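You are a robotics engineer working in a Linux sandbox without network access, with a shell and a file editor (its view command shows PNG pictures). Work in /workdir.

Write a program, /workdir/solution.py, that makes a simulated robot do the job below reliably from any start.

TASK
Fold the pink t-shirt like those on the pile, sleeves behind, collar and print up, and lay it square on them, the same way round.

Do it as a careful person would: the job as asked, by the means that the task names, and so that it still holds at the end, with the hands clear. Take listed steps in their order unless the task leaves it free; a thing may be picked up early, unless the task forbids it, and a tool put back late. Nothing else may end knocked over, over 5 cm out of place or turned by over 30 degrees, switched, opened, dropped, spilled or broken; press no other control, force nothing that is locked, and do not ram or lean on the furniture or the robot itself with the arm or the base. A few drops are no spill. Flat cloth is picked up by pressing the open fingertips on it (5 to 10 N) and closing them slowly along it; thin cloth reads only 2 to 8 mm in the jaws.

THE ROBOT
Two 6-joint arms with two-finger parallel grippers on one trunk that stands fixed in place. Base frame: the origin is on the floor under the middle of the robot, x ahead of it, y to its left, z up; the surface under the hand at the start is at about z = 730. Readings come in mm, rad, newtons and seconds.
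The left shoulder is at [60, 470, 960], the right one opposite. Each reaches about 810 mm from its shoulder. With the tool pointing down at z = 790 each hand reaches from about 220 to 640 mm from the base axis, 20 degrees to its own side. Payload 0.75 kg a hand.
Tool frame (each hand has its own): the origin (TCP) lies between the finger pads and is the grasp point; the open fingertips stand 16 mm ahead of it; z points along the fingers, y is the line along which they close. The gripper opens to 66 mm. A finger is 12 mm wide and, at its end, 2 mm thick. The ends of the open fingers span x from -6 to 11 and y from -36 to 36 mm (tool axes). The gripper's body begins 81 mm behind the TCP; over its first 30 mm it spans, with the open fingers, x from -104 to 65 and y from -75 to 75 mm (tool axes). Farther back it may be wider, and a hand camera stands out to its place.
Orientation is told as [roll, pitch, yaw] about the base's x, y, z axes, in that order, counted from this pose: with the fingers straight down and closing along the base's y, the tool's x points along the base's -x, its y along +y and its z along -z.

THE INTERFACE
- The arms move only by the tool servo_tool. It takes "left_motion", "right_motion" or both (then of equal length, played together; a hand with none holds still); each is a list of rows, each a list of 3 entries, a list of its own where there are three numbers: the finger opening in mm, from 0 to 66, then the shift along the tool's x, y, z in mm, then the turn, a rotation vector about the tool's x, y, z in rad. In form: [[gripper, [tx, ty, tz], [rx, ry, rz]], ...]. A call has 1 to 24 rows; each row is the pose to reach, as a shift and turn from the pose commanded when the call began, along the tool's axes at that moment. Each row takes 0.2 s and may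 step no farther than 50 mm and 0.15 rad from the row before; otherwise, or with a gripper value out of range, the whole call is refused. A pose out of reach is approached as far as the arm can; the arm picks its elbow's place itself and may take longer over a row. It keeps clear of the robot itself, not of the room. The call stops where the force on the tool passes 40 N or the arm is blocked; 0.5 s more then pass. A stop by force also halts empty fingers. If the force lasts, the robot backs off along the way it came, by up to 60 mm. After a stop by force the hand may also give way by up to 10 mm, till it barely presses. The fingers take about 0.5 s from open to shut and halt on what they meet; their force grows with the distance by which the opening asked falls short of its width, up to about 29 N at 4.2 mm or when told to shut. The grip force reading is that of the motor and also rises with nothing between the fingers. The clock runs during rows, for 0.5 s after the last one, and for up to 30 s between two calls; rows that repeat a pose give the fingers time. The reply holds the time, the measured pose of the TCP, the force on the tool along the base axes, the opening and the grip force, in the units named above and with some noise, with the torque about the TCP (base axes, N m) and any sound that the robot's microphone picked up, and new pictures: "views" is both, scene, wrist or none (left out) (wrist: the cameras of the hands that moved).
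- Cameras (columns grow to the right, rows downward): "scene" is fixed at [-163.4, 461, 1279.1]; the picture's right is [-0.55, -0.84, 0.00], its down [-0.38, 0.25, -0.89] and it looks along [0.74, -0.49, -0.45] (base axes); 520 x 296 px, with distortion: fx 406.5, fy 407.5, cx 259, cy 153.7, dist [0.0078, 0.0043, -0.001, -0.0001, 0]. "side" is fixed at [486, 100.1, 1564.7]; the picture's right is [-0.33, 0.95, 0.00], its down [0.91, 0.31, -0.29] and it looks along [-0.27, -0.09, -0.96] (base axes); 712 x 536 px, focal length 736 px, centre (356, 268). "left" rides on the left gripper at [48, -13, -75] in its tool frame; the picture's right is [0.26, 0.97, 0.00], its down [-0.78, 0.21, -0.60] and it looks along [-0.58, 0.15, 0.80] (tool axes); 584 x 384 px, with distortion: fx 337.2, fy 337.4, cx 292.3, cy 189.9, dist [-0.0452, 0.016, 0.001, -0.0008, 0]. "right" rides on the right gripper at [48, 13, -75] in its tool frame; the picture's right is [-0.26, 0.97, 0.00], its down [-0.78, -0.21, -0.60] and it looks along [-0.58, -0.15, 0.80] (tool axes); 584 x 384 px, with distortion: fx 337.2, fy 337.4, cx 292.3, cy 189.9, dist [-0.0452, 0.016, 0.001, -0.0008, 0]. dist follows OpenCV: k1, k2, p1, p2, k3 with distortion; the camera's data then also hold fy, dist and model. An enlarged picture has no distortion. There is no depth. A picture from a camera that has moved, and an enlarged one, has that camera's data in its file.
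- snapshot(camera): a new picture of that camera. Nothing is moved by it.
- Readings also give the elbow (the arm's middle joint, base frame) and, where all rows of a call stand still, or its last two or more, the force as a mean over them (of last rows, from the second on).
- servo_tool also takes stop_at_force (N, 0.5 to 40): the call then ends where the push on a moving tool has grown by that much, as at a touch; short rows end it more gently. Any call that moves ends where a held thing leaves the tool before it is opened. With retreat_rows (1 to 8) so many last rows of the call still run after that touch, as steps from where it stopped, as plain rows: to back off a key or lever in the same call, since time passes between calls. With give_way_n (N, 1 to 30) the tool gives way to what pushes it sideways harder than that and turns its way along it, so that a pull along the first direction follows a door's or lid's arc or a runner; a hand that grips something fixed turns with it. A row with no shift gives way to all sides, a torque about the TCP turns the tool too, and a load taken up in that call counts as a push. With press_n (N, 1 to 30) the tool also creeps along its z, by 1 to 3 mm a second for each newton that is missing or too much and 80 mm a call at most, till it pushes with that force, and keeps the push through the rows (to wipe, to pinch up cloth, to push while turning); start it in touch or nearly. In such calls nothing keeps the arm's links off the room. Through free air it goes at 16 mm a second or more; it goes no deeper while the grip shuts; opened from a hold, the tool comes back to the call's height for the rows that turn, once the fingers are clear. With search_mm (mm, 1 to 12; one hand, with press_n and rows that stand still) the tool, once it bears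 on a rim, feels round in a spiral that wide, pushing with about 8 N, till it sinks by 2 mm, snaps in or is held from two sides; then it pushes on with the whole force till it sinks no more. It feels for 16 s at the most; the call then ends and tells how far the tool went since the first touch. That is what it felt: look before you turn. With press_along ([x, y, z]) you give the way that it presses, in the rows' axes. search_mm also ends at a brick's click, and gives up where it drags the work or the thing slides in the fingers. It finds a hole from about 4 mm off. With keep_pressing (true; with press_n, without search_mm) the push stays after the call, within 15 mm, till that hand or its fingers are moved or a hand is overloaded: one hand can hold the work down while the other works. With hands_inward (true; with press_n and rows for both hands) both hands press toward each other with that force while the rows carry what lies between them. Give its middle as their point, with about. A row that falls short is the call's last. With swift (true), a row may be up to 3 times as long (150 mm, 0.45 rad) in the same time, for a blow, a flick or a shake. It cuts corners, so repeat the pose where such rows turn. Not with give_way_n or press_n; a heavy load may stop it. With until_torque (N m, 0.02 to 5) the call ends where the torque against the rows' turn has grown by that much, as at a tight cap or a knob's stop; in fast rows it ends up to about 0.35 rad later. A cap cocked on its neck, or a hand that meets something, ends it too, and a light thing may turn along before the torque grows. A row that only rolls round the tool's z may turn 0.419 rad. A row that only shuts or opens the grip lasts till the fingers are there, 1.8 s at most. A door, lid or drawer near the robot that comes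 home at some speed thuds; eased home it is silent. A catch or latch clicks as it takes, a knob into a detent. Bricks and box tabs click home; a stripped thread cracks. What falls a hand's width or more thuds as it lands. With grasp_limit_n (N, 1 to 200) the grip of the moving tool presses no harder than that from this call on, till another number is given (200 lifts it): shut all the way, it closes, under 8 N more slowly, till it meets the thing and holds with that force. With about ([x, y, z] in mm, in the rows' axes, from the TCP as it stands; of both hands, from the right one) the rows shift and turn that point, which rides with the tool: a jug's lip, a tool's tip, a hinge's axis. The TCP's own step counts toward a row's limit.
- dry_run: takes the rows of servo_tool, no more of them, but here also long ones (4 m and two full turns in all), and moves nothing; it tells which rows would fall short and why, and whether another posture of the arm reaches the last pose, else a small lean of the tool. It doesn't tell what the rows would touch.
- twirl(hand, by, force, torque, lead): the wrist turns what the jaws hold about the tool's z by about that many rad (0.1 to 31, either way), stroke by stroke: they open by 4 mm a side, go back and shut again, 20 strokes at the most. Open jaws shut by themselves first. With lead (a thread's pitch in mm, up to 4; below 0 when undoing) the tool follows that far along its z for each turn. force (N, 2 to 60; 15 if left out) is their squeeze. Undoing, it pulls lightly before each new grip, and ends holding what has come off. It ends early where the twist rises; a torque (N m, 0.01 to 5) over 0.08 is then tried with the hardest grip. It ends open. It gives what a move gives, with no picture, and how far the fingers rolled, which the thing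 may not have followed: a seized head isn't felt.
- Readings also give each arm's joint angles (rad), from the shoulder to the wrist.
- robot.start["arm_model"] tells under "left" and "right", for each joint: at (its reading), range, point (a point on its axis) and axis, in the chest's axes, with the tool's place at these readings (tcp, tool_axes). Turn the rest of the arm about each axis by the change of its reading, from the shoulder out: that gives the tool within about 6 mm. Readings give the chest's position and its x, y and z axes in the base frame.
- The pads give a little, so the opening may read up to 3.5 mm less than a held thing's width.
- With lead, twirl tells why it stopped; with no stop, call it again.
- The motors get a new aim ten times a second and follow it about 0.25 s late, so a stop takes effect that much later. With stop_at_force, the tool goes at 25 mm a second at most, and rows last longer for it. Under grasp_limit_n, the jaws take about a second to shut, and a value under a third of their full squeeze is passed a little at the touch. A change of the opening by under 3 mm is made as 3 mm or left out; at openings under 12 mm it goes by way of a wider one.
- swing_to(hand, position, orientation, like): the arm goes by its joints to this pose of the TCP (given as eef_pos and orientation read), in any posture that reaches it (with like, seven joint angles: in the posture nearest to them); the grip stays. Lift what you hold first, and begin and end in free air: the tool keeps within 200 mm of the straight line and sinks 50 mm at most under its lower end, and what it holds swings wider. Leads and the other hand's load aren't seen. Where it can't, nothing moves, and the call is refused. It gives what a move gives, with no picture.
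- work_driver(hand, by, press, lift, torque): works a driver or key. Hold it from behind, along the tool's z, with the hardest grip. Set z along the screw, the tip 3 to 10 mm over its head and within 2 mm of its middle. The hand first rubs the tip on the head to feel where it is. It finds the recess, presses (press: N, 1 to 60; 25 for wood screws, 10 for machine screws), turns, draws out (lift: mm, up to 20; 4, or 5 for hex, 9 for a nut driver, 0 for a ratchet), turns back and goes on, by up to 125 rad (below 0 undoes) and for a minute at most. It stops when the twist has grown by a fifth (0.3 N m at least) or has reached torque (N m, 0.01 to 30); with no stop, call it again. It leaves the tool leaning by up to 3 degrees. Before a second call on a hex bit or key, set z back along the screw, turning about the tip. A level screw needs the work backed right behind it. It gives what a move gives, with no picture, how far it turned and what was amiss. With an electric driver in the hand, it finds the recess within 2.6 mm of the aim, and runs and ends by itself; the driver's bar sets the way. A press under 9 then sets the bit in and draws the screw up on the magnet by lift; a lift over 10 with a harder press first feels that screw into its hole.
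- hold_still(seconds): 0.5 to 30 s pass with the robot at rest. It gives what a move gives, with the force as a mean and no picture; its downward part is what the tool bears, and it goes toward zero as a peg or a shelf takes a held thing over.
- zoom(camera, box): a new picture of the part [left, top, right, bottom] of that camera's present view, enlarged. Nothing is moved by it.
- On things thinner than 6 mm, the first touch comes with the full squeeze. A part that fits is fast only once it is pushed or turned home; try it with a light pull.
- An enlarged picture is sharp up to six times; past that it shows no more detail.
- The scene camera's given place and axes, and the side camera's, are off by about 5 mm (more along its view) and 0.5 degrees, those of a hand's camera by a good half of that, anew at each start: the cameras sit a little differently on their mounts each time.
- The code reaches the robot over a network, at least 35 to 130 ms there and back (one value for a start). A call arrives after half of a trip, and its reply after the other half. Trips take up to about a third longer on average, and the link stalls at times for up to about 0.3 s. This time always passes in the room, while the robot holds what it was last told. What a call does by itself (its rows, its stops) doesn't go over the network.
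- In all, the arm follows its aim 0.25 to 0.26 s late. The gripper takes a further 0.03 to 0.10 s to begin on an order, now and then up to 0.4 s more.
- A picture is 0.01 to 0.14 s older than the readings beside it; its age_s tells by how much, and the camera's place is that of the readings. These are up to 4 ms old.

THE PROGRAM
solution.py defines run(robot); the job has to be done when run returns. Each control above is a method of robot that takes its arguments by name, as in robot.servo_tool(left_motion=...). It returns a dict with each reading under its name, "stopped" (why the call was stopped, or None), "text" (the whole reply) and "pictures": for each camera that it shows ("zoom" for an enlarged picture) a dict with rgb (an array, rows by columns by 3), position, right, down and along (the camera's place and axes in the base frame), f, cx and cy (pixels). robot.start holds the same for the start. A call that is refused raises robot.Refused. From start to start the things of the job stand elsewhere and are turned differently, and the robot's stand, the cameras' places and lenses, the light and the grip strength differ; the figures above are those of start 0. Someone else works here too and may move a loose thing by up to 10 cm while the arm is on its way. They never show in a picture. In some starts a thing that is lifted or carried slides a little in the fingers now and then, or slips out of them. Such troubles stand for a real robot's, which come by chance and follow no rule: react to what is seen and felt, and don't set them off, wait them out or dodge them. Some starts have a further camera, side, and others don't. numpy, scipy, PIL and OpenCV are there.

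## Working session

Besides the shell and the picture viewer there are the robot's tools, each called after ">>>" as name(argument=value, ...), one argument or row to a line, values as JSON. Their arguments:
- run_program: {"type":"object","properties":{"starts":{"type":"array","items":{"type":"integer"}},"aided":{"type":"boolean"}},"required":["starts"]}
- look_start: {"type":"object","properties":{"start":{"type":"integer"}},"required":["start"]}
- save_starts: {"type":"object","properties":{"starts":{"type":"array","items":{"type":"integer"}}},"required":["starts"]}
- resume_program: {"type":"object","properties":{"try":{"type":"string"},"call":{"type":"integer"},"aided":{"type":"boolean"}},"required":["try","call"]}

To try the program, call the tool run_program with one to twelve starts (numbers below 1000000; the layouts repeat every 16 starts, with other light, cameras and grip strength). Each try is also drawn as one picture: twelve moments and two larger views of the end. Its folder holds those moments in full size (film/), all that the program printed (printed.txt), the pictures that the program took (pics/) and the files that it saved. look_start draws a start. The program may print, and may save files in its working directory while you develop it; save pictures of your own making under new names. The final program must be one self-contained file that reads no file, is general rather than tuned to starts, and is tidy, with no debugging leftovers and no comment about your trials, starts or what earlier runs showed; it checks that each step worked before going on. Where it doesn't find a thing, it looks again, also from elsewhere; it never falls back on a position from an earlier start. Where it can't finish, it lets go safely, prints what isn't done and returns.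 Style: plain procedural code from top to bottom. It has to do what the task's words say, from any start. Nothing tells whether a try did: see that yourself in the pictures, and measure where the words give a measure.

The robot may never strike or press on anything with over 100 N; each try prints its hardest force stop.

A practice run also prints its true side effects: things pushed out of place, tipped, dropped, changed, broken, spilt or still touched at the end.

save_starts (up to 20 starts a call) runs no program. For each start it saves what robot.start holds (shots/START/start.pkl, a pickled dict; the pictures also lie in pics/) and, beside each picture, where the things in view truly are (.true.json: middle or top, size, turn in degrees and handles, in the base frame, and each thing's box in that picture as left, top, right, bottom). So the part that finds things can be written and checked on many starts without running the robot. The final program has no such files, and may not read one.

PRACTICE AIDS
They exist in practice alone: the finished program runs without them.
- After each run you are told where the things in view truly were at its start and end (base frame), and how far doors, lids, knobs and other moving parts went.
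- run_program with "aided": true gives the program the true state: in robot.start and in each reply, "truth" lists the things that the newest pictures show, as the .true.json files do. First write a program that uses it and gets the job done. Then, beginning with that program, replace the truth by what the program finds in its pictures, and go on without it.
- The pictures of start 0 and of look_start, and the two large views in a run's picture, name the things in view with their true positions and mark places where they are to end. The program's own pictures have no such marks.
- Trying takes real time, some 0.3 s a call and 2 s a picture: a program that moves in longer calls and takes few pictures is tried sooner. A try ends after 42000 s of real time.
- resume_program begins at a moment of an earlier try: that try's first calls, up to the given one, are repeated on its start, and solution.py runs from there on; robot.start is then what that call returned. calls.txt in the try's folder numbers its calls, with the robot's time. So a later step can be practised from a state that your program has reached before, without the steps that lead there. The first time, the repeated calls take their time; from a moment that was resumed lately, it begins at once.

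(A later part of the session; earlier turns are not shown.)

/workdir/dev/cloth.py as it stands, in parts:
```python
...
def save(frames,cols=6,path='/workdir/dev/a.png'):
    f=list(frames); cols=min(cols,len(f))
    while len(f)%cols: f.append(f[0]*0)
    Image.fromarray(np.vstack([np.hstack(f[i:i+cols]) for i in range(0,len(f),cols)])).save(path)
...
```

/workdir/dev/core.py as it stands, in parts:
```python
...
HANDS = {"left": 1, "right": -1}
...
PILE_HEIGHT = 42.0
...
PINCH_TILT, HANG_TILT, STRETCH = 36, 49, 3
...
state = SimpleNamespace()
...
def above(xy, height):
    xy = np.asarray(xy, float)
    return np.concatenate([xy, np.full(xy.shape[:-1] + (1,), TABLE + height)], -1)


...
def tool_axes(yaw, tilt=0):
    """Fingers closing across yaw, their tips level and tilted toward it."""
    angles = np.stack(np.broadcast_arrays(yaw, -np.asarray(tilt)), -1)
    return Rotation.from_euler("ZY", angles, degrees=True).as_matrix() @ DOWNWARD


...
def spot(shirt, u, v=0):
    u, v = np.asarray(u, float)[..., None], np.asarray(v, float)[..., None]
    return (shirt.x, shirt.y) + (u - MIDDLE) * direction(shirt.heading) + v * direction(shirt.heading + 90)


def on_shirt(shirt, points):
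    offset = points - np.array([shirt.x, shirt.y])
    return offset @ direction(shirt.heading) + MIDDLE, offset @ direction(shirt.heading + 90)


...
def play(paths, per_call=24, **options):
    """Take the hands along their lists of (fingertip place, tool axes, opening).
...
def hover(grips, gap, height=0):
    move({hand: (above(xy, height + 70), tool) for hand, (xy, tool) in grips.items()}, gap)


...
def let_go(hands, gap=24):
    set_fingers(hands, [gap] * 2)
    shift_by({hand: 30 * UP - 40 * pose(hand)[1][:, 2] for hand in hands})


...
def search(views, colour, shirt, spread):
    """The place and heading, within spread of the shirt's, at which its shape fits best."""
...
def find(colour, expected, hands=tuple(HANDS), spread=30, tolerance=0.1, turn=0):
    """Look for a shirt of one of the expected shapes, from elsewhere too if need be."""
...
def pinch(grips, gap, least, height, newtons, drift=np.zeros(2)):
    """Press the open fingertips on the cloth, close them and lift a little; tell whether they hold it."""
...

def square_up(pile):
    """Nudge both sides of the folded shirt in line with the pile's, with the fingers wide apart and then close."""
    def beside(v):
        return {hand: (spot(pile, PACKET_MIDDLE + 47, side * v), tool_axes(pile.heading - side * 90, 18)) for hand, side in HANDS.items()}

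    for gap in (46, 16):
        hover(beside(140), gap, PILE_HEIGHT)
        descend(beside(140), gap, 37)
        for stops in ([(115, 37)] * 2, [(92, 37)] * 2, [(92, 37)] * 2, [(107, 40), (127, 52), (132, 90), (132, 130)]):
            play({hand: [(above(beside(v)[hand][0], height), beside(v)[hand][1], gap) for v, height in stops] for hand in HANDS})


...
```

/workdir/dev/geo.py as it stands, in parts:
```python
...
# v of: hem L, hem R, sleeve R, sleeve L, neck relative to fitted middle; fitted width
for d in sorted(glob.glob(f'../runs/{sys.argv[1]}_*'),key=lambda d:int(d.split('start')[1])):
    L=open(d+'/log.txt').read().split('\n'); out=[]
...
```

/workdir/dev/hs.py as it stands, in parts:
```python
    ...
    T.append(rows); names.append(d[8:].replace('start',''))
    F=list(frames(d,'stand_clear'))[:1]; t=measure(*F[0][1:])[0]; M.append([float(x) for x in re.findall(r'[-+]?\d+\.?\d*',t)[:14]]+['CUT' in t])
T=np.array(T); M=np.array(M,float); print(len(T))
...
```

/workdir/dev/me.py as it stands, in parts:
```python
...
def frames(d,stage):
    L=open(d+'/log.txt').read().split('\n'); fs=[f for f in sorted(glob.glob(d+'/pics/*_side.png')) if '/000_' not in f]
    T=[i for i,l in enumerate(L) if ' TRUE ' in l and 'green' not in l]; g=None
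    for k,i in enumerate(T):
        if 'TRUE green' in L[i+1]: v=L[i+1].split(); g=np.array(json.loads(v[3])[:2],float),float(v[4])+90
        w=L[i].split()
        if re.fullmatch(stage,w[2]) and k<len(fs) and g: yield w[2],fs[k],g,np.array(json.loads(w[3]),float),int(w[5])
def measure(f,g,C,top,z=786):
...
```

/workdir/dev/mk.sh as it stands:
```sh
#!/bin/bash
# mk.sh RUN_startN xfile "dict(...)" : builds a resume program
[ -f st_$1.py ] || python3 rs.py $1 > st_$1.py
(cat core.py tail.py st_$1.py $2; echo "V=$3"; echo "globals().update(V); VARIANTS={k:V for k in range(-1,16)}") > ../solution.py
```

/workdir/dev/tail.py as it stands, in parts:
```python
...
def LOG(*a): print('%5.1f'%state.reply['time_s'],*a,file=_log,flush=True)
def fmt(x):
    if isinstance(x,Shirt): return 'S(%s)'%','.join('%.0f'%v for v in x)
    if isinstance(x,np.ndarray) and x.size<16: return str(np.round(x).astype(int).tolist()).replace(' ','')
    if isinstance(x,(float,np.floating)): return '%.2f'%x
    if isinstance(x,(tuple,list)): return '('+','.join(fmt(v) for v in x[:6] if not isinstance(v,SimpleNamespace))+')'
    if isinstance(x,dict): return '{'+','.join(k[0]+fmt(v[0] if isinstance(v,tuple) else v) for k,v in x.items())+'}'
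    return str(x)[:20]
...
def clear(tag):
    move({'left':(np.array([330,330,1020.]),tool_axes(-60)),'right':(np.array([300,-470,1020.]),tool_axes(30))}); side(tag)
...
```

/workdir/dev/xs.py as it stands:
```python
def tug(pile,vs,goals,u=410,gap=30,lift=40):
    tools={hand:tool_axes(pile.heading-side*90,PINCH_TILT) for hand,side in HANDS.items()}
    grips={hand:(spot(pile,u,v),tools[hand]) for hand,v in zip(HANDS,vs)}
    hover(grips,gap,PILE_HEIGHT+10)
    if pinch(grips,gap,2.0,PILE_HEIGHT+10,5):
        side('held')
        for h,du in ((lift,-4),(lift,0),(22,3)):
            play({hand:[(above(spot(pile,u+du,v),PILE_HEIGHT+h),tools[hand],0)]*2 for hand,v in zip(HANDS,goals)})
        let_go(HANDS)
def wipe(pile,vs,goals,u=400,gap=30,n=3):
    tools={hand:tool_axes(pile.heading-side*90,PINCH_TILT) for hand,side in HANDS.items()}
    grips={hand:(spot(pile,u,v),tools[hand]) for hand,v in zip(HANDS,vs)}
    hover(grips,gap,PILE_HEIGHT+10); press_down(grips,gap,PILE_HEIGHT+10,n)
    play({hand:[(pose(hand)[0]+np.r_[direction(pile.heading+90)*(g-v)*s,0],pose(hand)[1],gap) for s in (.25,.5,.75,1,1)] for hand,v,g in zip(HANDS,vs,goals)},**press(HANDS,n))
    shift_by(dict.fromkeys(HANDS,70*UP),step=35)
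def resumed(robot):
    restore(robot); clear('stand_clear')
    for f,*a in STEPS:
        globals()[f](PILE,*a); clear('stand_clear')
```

```bash
cd /workdir/dev; rm -f a.png; python3 me.py 065 "stand_clear|held" | cut -c1-112; grep "TRUE green" ../runs/065_start147/log.txt; grep -v TRUE ../runs/065_start147/log.txt | cut -c1-110 | sed -n '2,9p'
```

```text
065_147 stand_clear size 190x222 w 179/183/186 edges L-10 R+12 N +8 F-16 out  3, 4 fill 0.88 neck  86,-12 h44 ST
065_147 stand_clear size 194x225 w 179/188/194 edges L -8 R+14 N+10 F-14 out  2, 4 fill 0.89 neck  91,-12 h42 ST
065_147 stand_clear size 193x226 w 179/188/192 edges L-10 R+14 N+10 F-12 out  2, 4 fill 0.89 neck  91,-14 h42 ST
065_147 held size 201x224 w 180/181/186 edges L-10 R+22 N +6 F-12 out  3,17 fill 0.78 neck 101, -7 h39 STEPS:[(w
065_147 held size 196x227 w 180/181/187 edges L-10 R+16 N +4 F -6 out  3,12 fill 0.81 neck 106, -3 h47 STEPS:[(w
172.8   TRUE green [393,-145,761] -76.0
185.8   TRUE green [393,-145,761] -76.0
206.6   TRUE green [393,-145,761] -76.0
244.0   TRUE green [389,-146,761] -77.0
247.2   TRUE green [389,-146,761] -77.0
176.4     . 13  l[447,-83,848]w29.9/0F[-6,7,1] r[462,-190,848]w30.1/0F[-6,-2,2]
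177.4     . 2  l[446,-94,809]w29.9/0F[-3,5,2] r[466,-183,808]w30.1/0F[-2,-2,2]
178.4     . 2  l[444,-95,795]w29.9/0F[1,-1,3] r[466,-182,793]w30.1/0F[1,0,3]
179.6     . 3 P l[444,-95,788]w30.1/0F[-1,3,4] r[467,-182,789]w30.1/0F[-1,-1,6]
181.3     . 5 P l[438,-85,785]w29.9/0F[5,-6,4] r[468,-189,789]w30.1/0F[1,2,4]
182.6     . 3  l[431,-77,826]w29.9/0F[0,0,-3] r[463,-197,839]w30.1/0F[0,-1,-3]
185.8     . 12  l[327,329,1025]w29.9/0F[2,-2,0] r[299,-470,1027]w30.1/0F[4,0,2]
189.1     . 11  l[408,7,844]w46.0/0F[-5,5,0] r[463,-280,839]w46.0/0F[-6,-2,1]
```

View /workdir/dev/a.png

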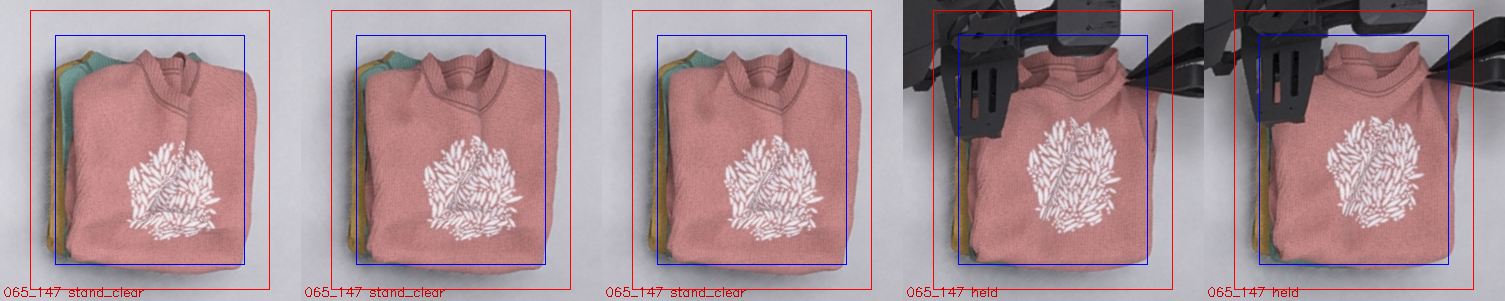

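```bash
cd /workdir/dev; sed -i 's/    restore(robot); clear/    restore(robot); state.pile=PILE; clear/' xs.py; ./mk.sh 064_start147 xs.py "dict(STEPS=[('tug',(45,-60),(68,-68)),('square_up',)])"
```

```text
(no output)
```

>>> resume_program(
  try="064_start147",
  call=135,
  aided=true,
)

```text
start 147: the program ran to its end; ended at 216 s after 35 calls; force stops 0; side effects: shirt pile was pushed out of place; picture: runs/066_start147/film.png
truly, at the start (base frame, mm): stencilled pink t-shirt middle [424.0, 12.0, 732.0], its own corners (two of the hem, then the upper outer ends) [[192.0, 177.0, 732.0], [194.0, -156.0, 732.0], [540.0, -239.0, 733.0], [537.0, 265.0, 733.0]], the middle of its top edge [627.0, 13.0, 732.0], 100% lying open; folded green t-shirt middle [439.0, -445.0, 761.0], turned -109.0 degrees; folded yellow t-shirt middle [449.0, -443.0, 740.0], turned -112.0 degrees
truly, at the end (base frame, mm): stencilled pink t-shirt middle [387.0, -134.0, 786.0], its own corners (two of the hem, then the upper outer ends) [[460.0, -85.0, 775.0], [471.0, -168.0, 775.0], [455.0, -83.0, 780.0], [429.0, -148.0, 779.0]], the middle of its top edge [500.0, -114.0, 781.0], 27% lying open; shut orange tin middle [258.0, -708.0, 740.0], turned -110.0 degrees; shut green tin middle [307.0, -775.0, 740.0], turned -85.0 degrees; folded green t-shirt middle [392.0, -146.0, 761.0], turned -77.0 degrees; shut purple tin middle [200.0, -770.0, 740.0], turned -78.0 degrees
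L 8 {'STEPS': [('tug', (45, -60), (68, -68)), ('square_up',)]}
t 215.7
```

```bash
cd /workdir/dev; ./mk.sh 064_start147 xs.py "dict(STEPS=[('wipe',(30,-45),(80,-90),395,40,3),('wipe',(30,-45),(80,-90),360,40,3),('square_up',)])"
```

```text
(no output)
```

>>> resume_program(
  try="064_start147",
  call=135,
  aided=true,
)

```text
start 147: the program ran to its end; ended at 220 s after 34 calls; force stops 0; side effects: shirt pile was pushed out of place; picture: runs/067_start147/film.png
truly, at the start (base frame, mm): stencilled pink t-shirt middle [424.0, 12.0, 732.0], its own corners (two of the hem, then the upper outer ends) [[192.0, 177.0, 732.0], [194.0, -156.0, 732.0], [540.0, -239.0, 733.0], [537.0, 265.0, 733.0]], the middle of its top edge [627.0, 13.0, 732.0], 100% lying open; folded green t-shirt middle [439.0, -445.0, 761.0], turned -109.0 degrees; folded yellow t-shirt middle [449.0, -443.0, 740.0], turned -112.0 degrees
truly, at the end (base frame, mm): stencilled pink t-shirt middle [376.0, -150.0, 784.0], its own corners (two of the hem, then the upper outer ends) [[445.0, -99.0, 776.0], [469.0, -178.0, 774.0], [439.0, -89.0, 781.0], [420.0, -168.0, 779.0]], the middle of its top edge [481.0, -112.0, 782.0], 28% lying open; shut orange tin middle [258.0, -708.0, 740.0], turned -110.0 degrees; shut green tin middle [307.0, -775.0, 740.0], turned -85.0 degrees; folded green t-shirt middle [392.0, -146.0, 761.0], turned -75.0 degrees; shut purple tin middle [200.0, -770.0, 740.0], turned -78.0 degrees
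L 8 {'STEPS': [('wipe', (30, -45), (80, -90), 395, 40, 3), ('wipe', (30, -45), (80, -90), 360, 40, 3), ('square_up',)]}
t 219.4
```

```bash
cd /workdir/dev; rm -f a.png; python3 me.py 066,067 "stand_clear|held" | cut -c1-112; grep -h "TRUE green" ../runs/06[67]_start147/log.txt | tr '\n' ' '
```

```text
066_147 stand_clear size 190x222 w 179/183/186 edges L-10 R+12 N +8 F-16 out  3, 4 fill 0.88 neck  86,-12 h44 ST
066_147 held size 205x218 w 180/181/185 edges L-10 R+26 N +6 F-18 out  2,22 fill 0.74 neck  86,-22 h43 STEPS:[(t
066_147 held size 198x231 w 182/182/192 edges L -6 R+14 N +4 F -2 out  3,11 fill 0.80 neck 103,  0 h46 STEPS:[(t
066_147 stand_clear size 214x228 w 181/186/213 edges L +8 R+18 N +6 F -8 out 14,13 fill 0.84 neck 103, -1 h40 ST
066_147 stand_clear size 207x227 w 181/188/207 edges L+10 R +8 N -2 F +0 out  8,12 fill 0.86 neck 112,  7 h40 ST
067_147 stand_clear size 190x222 w 179/183/186 edges L-10 R+12 N +8 F-16 out  3, 4 fill 0.88 neck  86,-12 h44 ST
067_147 stand_clear size 211x226 w 178/192/211 edges L +4 R+18 N+10 F-12 out 12, 7 fill 0.85 neck  94,  3 h38 ST
067_147 stand_clear size 213x227 w 178/194/213 edges L +8 R+16 N +8 F-10 out 13, 5 fill 0.85 neck  93,  7 h38 ST
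067_147 stand_clear size 212x231 w 178/194/212 edges L +8 R+16 N+10 F -8 out 15, 3 fill 0.85 neck  95, 10 h37 ST
172.6   TRUE green [393,-145,761] -76.0 184.5   TRUE green [393,-145,761] -76.0 187.7   TRUE green [393,-145,761] -76.0 194.8   TRUE green [393,-145,761] -76.0 215.7   TRUE green [392,-146,761] -77.0 172.8   TRUE green [393,-145,761] -76.0 185.8   TRUE green [393,-145,761] -76.0 198.9   TRUE green [393,-145,761] -76.0 219.4   TRUE green [392,-146,761] -75.0 
```

View /workdir/dev/a.png

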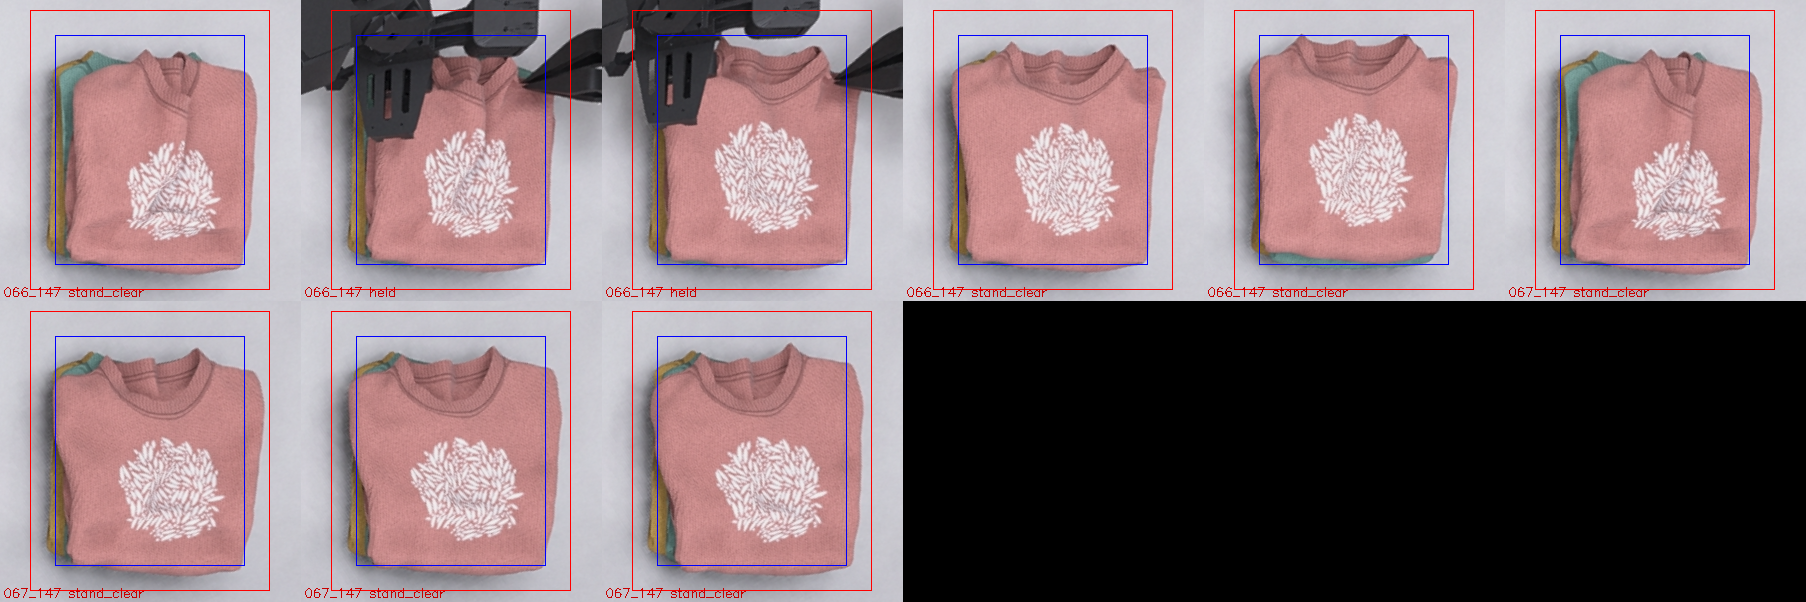

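```bash
cd /workdir/dev; python3 - <<'E'
s=open('core.py').read()
s=s.replace('''def square_up(pile):''','''def straighten(packet, pile):
    """Take the folded shirt by its shoulders, draw them taut and set them down over the pile's."""
    def shoulders(shirt, u, v):
        return {hand: (spot(shirt, u, side * v), tool_axes(pile.heading - side * 90, PINCH_TILT)) for hand, side in HANDS.items()}

    gap, height = 30, PILE_HEIGHT + 10
    grips = shoulders(packet, 412, 52)
    hover(grips, gap, height)
    if pinch(grips, gap, 2, height, 5):
        along = on_shirt(pile, spot(packet, 412))[0]
        for ahead, lift in ((-4, 30), (0, 30), (3, 12)):
            play({hand: [(above(xy, height + lift), tool, 0)] * 2 for hand, (xy, tool) in shoulders(pile, along + ahead, 67).items()})
        let_go(HANDS)


def square_up(pile):''')
s=s.replace('''    square_up(pile)
    state.pile = find("pink", [state.pile], tolerance=0.25)
''','''    straighten(find("pink", [state.pile], tolerance=0.25), pile)
    square_up(pile)
    state.pile = find("pink", [state.pile], tolerance=0.25)
''')
open('core.py','w').write(s)
E
cat > v5.py <<'E'
VARIANTS={}
def extra():
    f=straighten
    def g(packet,pile):
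        LOG('packet',fmt(packet),'pile',fmt(pile),'shoulders',fmt(np.array(on_shirt(pile,spot(packet,412)))),'fold',fmt(np.array(on_shirt(pile,spot(packet,packet.start)))))
        clear('pre'); f(packet,pile); clear('mid')
    globals()['straighten']=g
EXTRA=[extra]
E
cat core.py tail.py v5.py > ../solution.py; python3 -c "import ast;ast.parse(open('../solution.py').read())"
```

```text
(no output)
```

>>> run_program(
  starts=[142,143,144,145,146,147,148,149,150,151,152,153],
  aided=true,
)

```text
start 142: the program ran to its end; ended at 229 s after 186 calls; force stops 0; side effects: none; picture: runs/068_start142/film.png
truly, at the start (base frame, mm): stencilled pink t-shirt middle [449.0, -34.0, 732.0], its own corners (two of the hem, then the upper outer ends) [[225.0, 142.0, 732.0], [211.0, -191.0, 732.0], [553.0, -291.0, 733.0], [574.0, 213.0, 733.0]], the middle of its top edge [652.0, -43.0, 732.0], 100% lying open; folded green t-shirt middle [383.0, -454.0, 761.0], turned -99.0 degrees; folded yellow t-shirt middle [393.0, -457.0, 740.0], turned -101.0 degrees
truly, at the end (base frame, mm): stencilled pink t-shirt middle [377.0, -442.0, 786.0], its own corners (two of the hem, then the upper outer ends) [[477.0, -397.0, 776.0], [425.0, -525.0, 774.0], [443.0, -408.0, 785.0], [427.0, -432.0, 777.0]], the middle of its top edge [490.0, -469.0, 773.0], 29% lying open; folded green t-shirt middle [392.0, -453.0, 761.0], turned -99.0 degrees; folded yellow t-shirt middle [402.0, -456.0, 740.0], turned -102.0 degrees
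L 14 {}
t 229.2

start 143: the program ran to its end; ended at 222 s after 186 calls; force stops 0; side effects: none; picture: runs/068_start143/film.png
truly, at the start (base frame, mm): stencilled pink t-shirt middle [453.0, 49.0, 732.0], its own corners (two of the hem, then the upper outer ends) [[213.0, 203.0, 732.0], [231.0, -130.0, 732.0], [582.0, -196.0, 733.0], [554.0, 308.0, 733.0]], the middle of its top edge [656.0, 61.0, 732.0], 100% lying open
truly, at the end (base frame, mm): stencilled pink t-shirt middle [426.0, -456.0, 786.0], its own corners (two of the hem, then the upper outer ends) [[501.0, -405.0, 776.0], [495.0, -502.0, 773.0], [469.0, -401.0, 793.0], [476.0, -481.0, 784.0]], the middle of its top edge [540.0, -438.0, 773.0], 27% lying open; folded green t-shirt middle [448.0, -461.0, 761.0], turned -77.0 degrees; folded yellow t-shirt middle [459.0, -450.0, 740.0], turned -80.0 degrees; shut orange tin middle [308.0, -708.0, 740.0], turned -110.0 degrees
L 15 {}
t 222.3

start 144: the program ran to its end; ended at 213 s after 182 calls; force stops 0; side effects: none; picture: runs/068_start144/film.png
truly, at the start (base frame, mm): stencilled pink t-shirt middle [451.0, 90.0, 732.0], its own corners (two of the hem, then the upper outer ends) [[248.0, 291.0, 732.0], [196.0, -38.0, 732.0], [525.0, -177.0, 733.0], [604.0, 322.0, 733.0]], the middle of its top edge [651.0, 59.0, 732.0], 100% lying open; folded green t-shirt middle [438.0, -336.0, 761.0], turned -99.0 degrees; folded yellow t-shirt middle [448.0, -339.0, 740.0], turned -101.0 degrees
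truly, at the end (base frame, mm): stencilled pink t-shirt middle [420.0, -331.0, 787.0], its own corners (two of the hem, then the upper outer ends) [[488.0, -266.0, 773.0], [482.0, -358.0, 773.0], [467.0, -291.0, 791.0], [457.0, -380.0, 791.0]], the middle of its top edge [533.0, -342.0, 773.0], 27% lying open; folded green t-shirt middle [441.0, -334.0, 761.0], turned -90.0 degrees; folded yellow t-shirt middle [452.0, -331.0, 740.0], turned -93.0 degrees; shut orange tin middle [308.0, -608.0, 740.0], turned -110.0 degrees; shut green tin middle [357.0, -675.0, 740.0], turned -85.0 degrees; shut purple tin middle [250.0, -670.0, 740.0], turned -78.0 degrees
L 0 {}
t 213.1

start 145: the program ran to its end; ended at 220 s after 188 calls; force stops 0; side effects: none; picture: runs/068_start145/film.png
truly, at the start (base frame, mm): stencilled pink t-shirt middle [463.0, 142.0, 732.0], its own corners (two of the hem, then the upper outer ends) [[226.0, 301.0, 732.0], [237.0, -32.0, 732.0], [586.0, -106.0, 733.0], [569.0, 398.0, 733.0]], the middle of its top edge [666.0, 149.0, 732.0], 100% lying open; folded green t-shirt middle [475.0, -313.0, 761.0], turned -61.0 degrees; folded yellow t-shirt middle [481.0, -309.0, 740.0], turned -64.0 degrees
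truly, at the end (base frame, mm): stencilled pink t-shirt middle [456.0, -312.0, 785.0], its own corners (two of the hem, then the upper outer ends) [[497.0, -252.0, 773.0], [544.0, -283.0, 777.0], [483.0, -250.0, 789.0], [487.0, -291.0, 779.0]], the middle of its top edge [555.0, -244.0, 773.0], 28% lying open; folded green t-shirt middle [475.0, -313.0, 761.0], turned -56.0 degrees; folded yellow t-shirt middle [481.0, -309.0, 740.0], turned -60.0 degrees; shut orange tin middle [358.0, -608.0, 740.0], turned -110.0 degrees; shut purple tin middle [300.0, -670.0, 740.0], turned -78.0 degrees; shut green tin middle [407.0, -675.0, 740.0], turned -85.0 degrees
L 1 {}
t 220.2

start 146: the program ran to its end; ended at 254 s after 199 calls; force stops 0; side effects: none; picture: runs/068_start146/film.png
truly, at the start (base frame, mm): stencilled pink t-shirt middle [446.0, -35.0, 732.0], its own corners (two of the hem, then the upper outer ends) [[213.0, 130.0, 732.0], [216.0, -203.0, 732.0], [563.0, -286.0, 733.0], [559.0, 218.0, 733.0]], the middle of its top edge [649.0, -33.0, 732.0], 100% lying open
truly, at the end (base frame, mm): stencilled pink t-shirt middle [399.0, -546.0, 786.0], its own corners (two of the hem, then the upper outer ends) [[443.0, -461.0, 776.0], [488.0, -542.0, 776.0], [416.0, -482.0, 786.0], [463.0, -512.0, 776.0]], the middle of its top edge [493.0, -485.0, 773.0], 28% lying open; folded green t-shirt middle [414.0, -542.0, 761.0], turned -53.0 degrees; folded yellow t-shirt middle [418.0, -535.0, 740.0], turned -55.0 degrees
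L 2 {}
t 253.6

start 147: the program ran to its end; ended at 229 s after 184 calls; force stops 0; side effects: none; picture: runs/068_start147/film.png
truly, at the start (base frame, mm): stencilled pink t-shirt middle [424.0, 12.0, 732.0], its own corners (two of the hem, then the upper outer ends) [[192.0, 177.0, 732.0], [194.0, -156.0, 732.0], [540.0, -239.0, 733.0], [537.0, 265.0, 733.0]], the middle of its top edge [627.0, 13.0, 732.0], 100% lying open; folded green t-shirt middle [439.0, -445.0, 761.0], turned -109.0 degrees; folded yellow t-shirt middle [449.0, -443.0, 740.0], turned -112.0 degrees
truly, at the end (base frame, mm): stencilled pink t-shirt middle [438.0, -442.0, 787.0], its own corners (two of the hem, then the upper outer ends) [[513.0, -423.0, 774.0], [499.0, -475.0, 775.0], [508.0, -410.0, 784.0], [494.0, -469.0, 777.0]], the middle of its top edge [554.0, -468.0, 773.0], 27% lying open; folded green t-shirt middle [448.0, -446.0, 761.0], turned -102.0 degrees; folded yellow t-shirt middle [461.0, -447.0, 740.0], turned -106.0 degrees
L 3 {}
t 228.9

start 148: the program ran to its end; ended at 230 s after 190 calls; force stops 0; side effects: none; picture: runs/068_start148/film.png
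truly, at the start (base frame, mm): stencilled pink t-shirt middle [428.0, 103.0, 732.0], its own corners (two of the hem, then the upper outer ends) [[196.0, 269.0, 732.0], [197.0, -64.0, 732.0], [544.0, -149.0, 733.0], [542.0, 356.0, 733.0]], the middle of its top edge [631.0, 104.0, 732.0], 100% lying open; folded green t-shirt middle [378.0, -385.0, 761.0], turned -91.0 degrees; folded yellow t-shirt middle [388.0, -383.0, 740.0], turned -93.0 degrees
truly, at the end (base frame, mm): stencilled pink t-shirt middle [378.0, -373.0, 785.0], its own corners (two of the hem, then the upper outer ends) [[463.0, -311.0, 775.0], [449.0, -421.0, 775.0], [436.0, -343.0, 781.0], [437.0, -377.0, 777.0]], the middle of its top edge [491.0, -411.0, 773.0], 28% lying open; folded green t-shirt middle [395.0, -384.0, 761.0], turned -93.0 degrees; folded yellow t-shirt middle [405.0, -381.0, 740.0], turned -96.0 degrees; shut orange tin middle [308.0, -658.0, 740.0], turned -110.0 degrees
L 4 {}
t 230.2

start 149: the program ran to its end; ended at 265 s after 209 calls; force stops 0; side effects: none; picture: runs/068_start149/film.png
truly, at the start (base frame, mm): stencilled pink t-shirt middle [497.0, -88.0, 732.0], its own corners (two of the hem, then the upper outer ends) [[298.0, 116.0, 732.0], [240.0, -212.0, 732.0], [567.0, -356.0, 733.0], [653.0, 141.0, 733.0]], the middle of its top edge [697.0, -123.0, 732.0], 100% lying open; folded green t-shirt middle [502.0, -547.0, 761.0], turned -69.0 degrees; folded yellow t-shirt middle [511.0, -538.0, 740.0], turned -72.0 degrees
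truly, at the end (base frame, mm): stencilled pink t-shirt middle [505.0, -542.0, 785.0], its own corners (two of the hem, then the upper outer ends) [[553.0, -438.0, 774.0], [576.0, -554.0, 774.0], [569.0, -509.0, 774.0], [553.0, -534.0, 780.0]], the middle of its top edge [617.0, -506.0, 773.0], 29% lying open; folded green t-shirt middle [528.0, -545.0, 761.0], turned -72.0 degrees; folded yellow t-shirt middle [539.0, -532.0, 740.0], turned -74.0 degrees
L 5 {}
t 265.1

start 150: the program ran to its end; ended at 244 s after 196 calls; force stops 0; side effects: none; picture: runs/068_start150/film.png
truly, at the start (base frame, mm): stencilled pink t-shirt middle [465.0, 115.0, 732.0], its own corners (two of the hem, then the upper outer ends) [[226.0, 271.0, 732.0], [242.0, -62.0, 732.0], [592.0, -131.0, 733.0], [568.0, 373.0, 733.0]], the middle of its top edge [668.0, 125.0, 732.0], 100% lying open; folded green t-shirt middle [398.0, -393.0, 761.0], turned -101.0 degrees; folded yellow t-shirt middle [407.0, -395.0, 740.0], turned -104.0 degrees
truly, at the end (base frame, mm): stencilled pink t-shirt middle [405.0, -387.0, 787.0], its own corners (two of the hem, then the upper outer ends) [[486.0, -347.0, 776.0], [472.0, -465.0, 776.0], [462.0, -351.0, 789.0], [436.0, -408.0, 776.0]], the middle of its top edge [498.0, -430.0, 773.0], 26% lying open; folded green t-shirt middle [413.0, -391.0, 761.0], turned -100.0 degrees; folded yellow t-shirt middle [423.0, -393.0, 740.0], turned -103.0 degrees; shut orange tin middle [308.0, -658.0, 740.0], turned -110.0 degrees
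L 6 {}
t 243.8

start 151: the program ran to its end; ended at 208 s after 186 calls; force stops 0; side effects: none; picture: runs/068_start151/film.png
truly, at the start (base frame, mm): stencilled pink t-shirt middle [463.0, 129.0, 732.0], its own corners (two of the hem, then the upper outer ends) [[203.0, 248.0, 732.0], [268.0, -79.0, 732.0], [624.0, -96.0, 732.0], [526.0, 399.0, 733.0]], the middle of its top edge [662.0, 169.0, 732.0], 100% lying open; folded green t-shirt middle [440.0, -346.0, 761.0], turned -86.0 degrees
truly, at the end (base frame, mm): stencilled pink t-shirt middle [442.0, -335.0, 788.0], its own corners (two of the hem, then the upper outer ends) [[532.0, -278.0, 775.0], [515.0, -370.0, 776.0], [496.0, -298.0, 788.0], [492.0, -350.0, 782.0]], the middle of its top edge [548.0, -337.0, 775.0], 25% lying open; folded green t-shirt middle [454.0, -338.0, 761.0], turned -84.0 degrees; folded yellow t-shirt middle [465.0, -331.0, 740.0], turned -87.0 degrees; shut orange tin middle [308.0, -608.0, 740.0], turned -110.0 degrees; shut green tin middle [357.0, -675.0, 740.0], turned -85.0 degrees; shut purple tin middle [250.0, -670.0, 740.0], turned -78.0 degrees
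L 7 {}
t 207.7

start 152: the program ran to its end; ended at 238 s after 206 calls; force stops 0; side effects: none; picture: runs/068_start152/film.png
truly, at the start (base frame, mm): stencilled pink t-shirt middle [417.0, -122.0, 732.0], its own corners (two of the hem, then the upper outer ends) [[180.0, 37.0, 732.0], [191.0, -295.0, 732.0], [540.0, -370.0, 733.0], [522.0, 134.0, 732.0]], the middle of its top edge [620.0, -115.0, 732.0], 100% lying open; folded green t-shirt middle [430.0, -580.0, 761.0], turned -84.0 degrees; folded yellow t-shirt middle [442.0, -571.0, 740.0], turned -87.0 degrees
truly, at the end (base frame, mm): stencilled pink t-shirt middle [435.0, -572.0, 785.0], its own corners (two of the hem, then the upper outer ends) [[515.0, -541.0, 776.0], [513.0, -608.0, 773.0], [499.0, -527.0, 787.0], [486.0, -593.0, 785.0]], the middle of its top edge [549.0, -565.0, 773.0], 28% lying open; folded green t-shirt middle [451.0, -571.0, 761.0], turned -85.0 degrees; folded yellow t-shirt middle [466.0, -563.0, 740.0], turned -88.0 degrees
L 8 {}
t 237.7

start 153: the program ran to its end; ended at 236 s after 202 calls; force stops 0; side effects: none; picture: runs/068_start153/film.png
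truly, at the start (base frame, mm): stencilled pink t-shirt middle [440.0, 121.0, 732.0], its own corners (two of the hem, then the upper outer ends) [[242.0, 326.0, 732.0], [183.0, -2.0, 732.0], [508.0, -148.0, 733.0], [598.0, 349.0, 733.0]], the middle of its top edge [640.0, 85.0, 732.0], 100% lying open
truly, at the end (base frame, mm): stencilled pink t-shirt middle [491.0, -421.0, 786.0], its own corners (two of the hem, then the upper outer ends) [[570.0, -420.0, 774.0], [564.0, -463.0, 778.0], [545.0, -391.0, 798.0], [553.0, -438.0, 776.0]], the middle of its top edge [596.0, -440.0, 773.0], 27% lying open; folded green t-shirt middle [505.0, -424.0, 761.0], turned -97.0 degrees; folded yellow t-shirt middle [514.0, -427.0, 740.0], turned -100.0 degrees; shut orange tin middle [308.0, -658.0, 740.0], turned -110.0 degrees
L 9 {}
t 235.4
```

```bash
cd /workdir/dev; rm -f a.png; cat > tg.py <<'E'
# tg.py RUN -> before / after the tug / after the nudges
import sys,glob,re,numpy as np,cv2
from me import *
ims=[]
for d in sorted(glob.glob(f'../runs/{sys.argv[1]}_*')):
    F=list(frames(d,'pre|mid|stand_clear')); F=F[:[f[0] for f in F].index('stand_clear')+1]; n=d.split('start')[1]; out=[]
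    for tag,*a in F:
        t,im=measure(*a); v=re.findall(r'[-+]?\d+\.?\d*',t); out.append('%sx%s L%3s R%3s F%3s nk%3s h%s'%(v[0],v[1],v[5],v[6],v[8],v[13],v[14])); cv2.putText(im,n+' '+tag,(3,296),0,.5,(200,0,0))
        if tag!='mid': ims.append(cv2.resize(im,(210,210),interpolation=cv2.INTER_AREA))
    s=re.search(r'shoulders (\S+) fold (\S+)',open(d+'/log.txt').read()); print(n,' | '.join(out),*(s.groups() if s else ()))
while len(ims)%8: ims.append(ims[0]*0)
Image.fromarray(np.vstack([np.hstack(ims[i:i+8]) for i in range(0,len(ims),8)])).save('a.png')
E
python3 tg.py 068
```

```text
142 215x226 L+14 R+12 F -2 nk -0 h43 | 217x225 L+18 R+10 F -6 nk  2 h43 | 204x230 L +8 R +8 F -0 nk -1 h43 [403,-1] [223,3]
143 203x238 L +2 R+12 F -2 nk -4 h43 | 205x230 L +8 R +8 F-10 nk -2 h44 | 199x233 L +6 R +4 F -4 nk  2 h44 [400,1] [223,5]
144 208x228 L +4 R+16 F -4 nk-15 h36 | 210x223 L+10 R+12 F-12 nk -5 h42 | 203x224 L +4 R+10 F-10 nk -9 h42 [403,4] [225,0]
145 199x226 L+10 R +0 F -8 nk  3 h40 | 206x232 L+18 R -0 F -0 nk  6 h39 | 204x237 L+20 R -4 F +0 nk 12 h38 [404,8] [226,-6]
146 209x228 L+18 R +2 F -4 nk -3 h37 | 210x226 L+20 R +0 F -6 nk -2 h45 | 202x229 L+12 R +2 F +0 nk -3 h44 [397,4] [221,-2]
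147 213x224 L+12 R+12 F-10 nk -2 h40 | 215x230 L+18 R +8 F -4 nk  4 h41 | 209x234 L+10 R+10 F -0 nk  1 h41 [399,4] [224,2]
148 221x233 L+24 R +8 F -8 nk-11 h39 | 210x224 L+18 R +4 F-14 nk-22 h47 | 202x226 L+12 R +0 F-10 nk-21 h46 [400,7] [218,-3]
149 212x226 L+16 R +6 F -8 nk -2 h40 | 215x234 L+24 R +2 F -6 nk  5 h40 | 206x242 L+18 R -2 F +0 nk  9 h40 [395,4] [224,0]
150 220x229 L+26 R +6 F +6 nk 19 h37 | 201x219 L +2 R+10 F +2 nk-26 h46 | 193x221 L +0 R +4 F +4 nk-26 h46 [405,11] [227,-1]
Traceback (most recent call last):
  File "/workdir/dev/tg.py", line 8, in <module>
    t,im=measure(*a); v=re.findall(r'[-+]?\d+\.?\d*',t); out.append('%sx%s L%3s R%3s F%3s nk%3s h%s'%(v[0],v[1],v[5],v[6],v[8],v[13],v[14])); cv2.putText(im,n+' '+tag,(3,296),0,.5,(200,0,0))
         ~~~~~~~^^^^
  File "/workdir/dev/me.py", line 21, in measure
    near,far=U[m].min(),U[m].max(); bw=Lf.max()-Rt.min(); n=(C[4,:2]-g[0])@E.T
                                       ~~~~~~^^
    return umr_maximum(a, axis, None, out, keepdims, initial, where)
ValueError: zero-size array to reduction operation maximum which has no identity
```

View /workdir/dev/a.png

```text
The path /workdir/dev/a.png does not exist. Please provide a valid path.
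```

```bash
cd /workdir/dev; grep -n "TRUE\|packet\| pinch \|let_go" ../runs/068_start151/log.txt | grep -v green | tail -16 | cut -c1-130; ls ../runs/068_start151/pics/*_side.png | wc -l; grep " TRUE " ../runs/068_start151/log.txt | grep -vc green; sed -i 's/        t,im=measure(\*a); v=/        try: t,im=measure(*a)\n        except ValueError: t,im="0 "*15,np.zeros((301,301,3),np.uint8)\n        v=/' tg.py; python3 tg.py 068 | tail -3
```

```text
143:119.8   TRUE carry [[534,-77,853],[525,-133,860],[558,-76,923],[535,-142,907],[579,-100,865]] [544,-109,966] 1075
152:124.7   TRUE carry [[472,-91,773],[471,-159,773],[486,-96,835],[473,-162,815],[500,-122,777]] [476,-131,879] 987
159:128.7   TRUE carry [[472,-87,773],[467,-174,776],[460,-112,788],[440,-167,783],[512,-114,754]] [409,-149,800] 862
165:131.3   TRUE carry [[465,-89,780],[465,-178,781],[430,-125,802],[436,-170,783],[486,-133,773]] [383,-161,789] 810
167:131.3   TRUE held [[465,-89,780],[465,-178,782],[430,-125,802],[436,-170,783],[486,-133,773]] [383,-161,789] 810
171:135.9 let_go ({l1,r-1}) -> S(290,-189,17,2,89,0,225,34)
177:138.5 packet S(277,-194,18,2,89,5,240,64) pile S(290,-189,17,2,89,0,225,34) shoulders [398,1] fold [227,-1]
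179:141.4   TRUE pre [[466,-87,778],[465,-177,781],[432,-122,800],[437,-170,783],[488,-131,773]] [384,-159,789] 811
187:156.7 pinch ({l[440,-88],r[471,-187]},30,2,52.00,5) -> True
191:159.6   TRUE held [[464,-80,777],[466,-176,775],[435,-107,787],[441,-160,783],[469,-129,793]] [389,-153,789] 818
195:162.3 let_go ({l1,r-1}) -> S(290,-189,17,2,89,0,225,64)
197:165.4   TRUE mid [[466,-83,776],[466,-177,776],[435,-110,789],[440,-162,782],[492,-140,775]] [388,-156,788] 814
219:185.2   TRUE lay_on_pile [[467,-83,775],[468,-176,776],[436,-110,788],[442,-161,782],[494,-139,775]] [390,-157,788] 815
223:188.1   TRUE stand_clear [[467,-83,775],[468,-176,776],[436,-110,788],[442,-161,782],[494,-139,775]] [390,-157,788] 815
233:201.0   TRUE push_pile [[532,-278,775],[515,-370,776],[496,-298,788],[492,-350,782],[548,-337,775]] [442,-335,788] 815
242:207.7   TRUE stand_clear [[532,-278,775],[515,-370,776],[496,-298,788],[492,-350,782],[548,-337,775]] [442,-335,788] 815
21
20
151 0x0 L  0 R  0 F  0 nk  0 h0 | 0x0 L  0 R  0 F  0 nk  0 h0 | 0x0 L  0 R  0 F  0 nk  0 h0 [398,1] [227,-1]
152 216x222 L+14 R+12 F -6 nk -4 h36 | 213x225 L+16 R +8 F-10 nk -2 h38 | 210x229 L+12 R +8 F -6 nk -4 h37 [399,-1] [225,0]
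153 214x217 L+10 R+14 F -6 nk -7 h44 | 213x221 L+16 R +8 F -4 nk -3 h41 | 213x222 L+12 R+12 F -2 nk -5 h39 [397,4] [225,-1]
```

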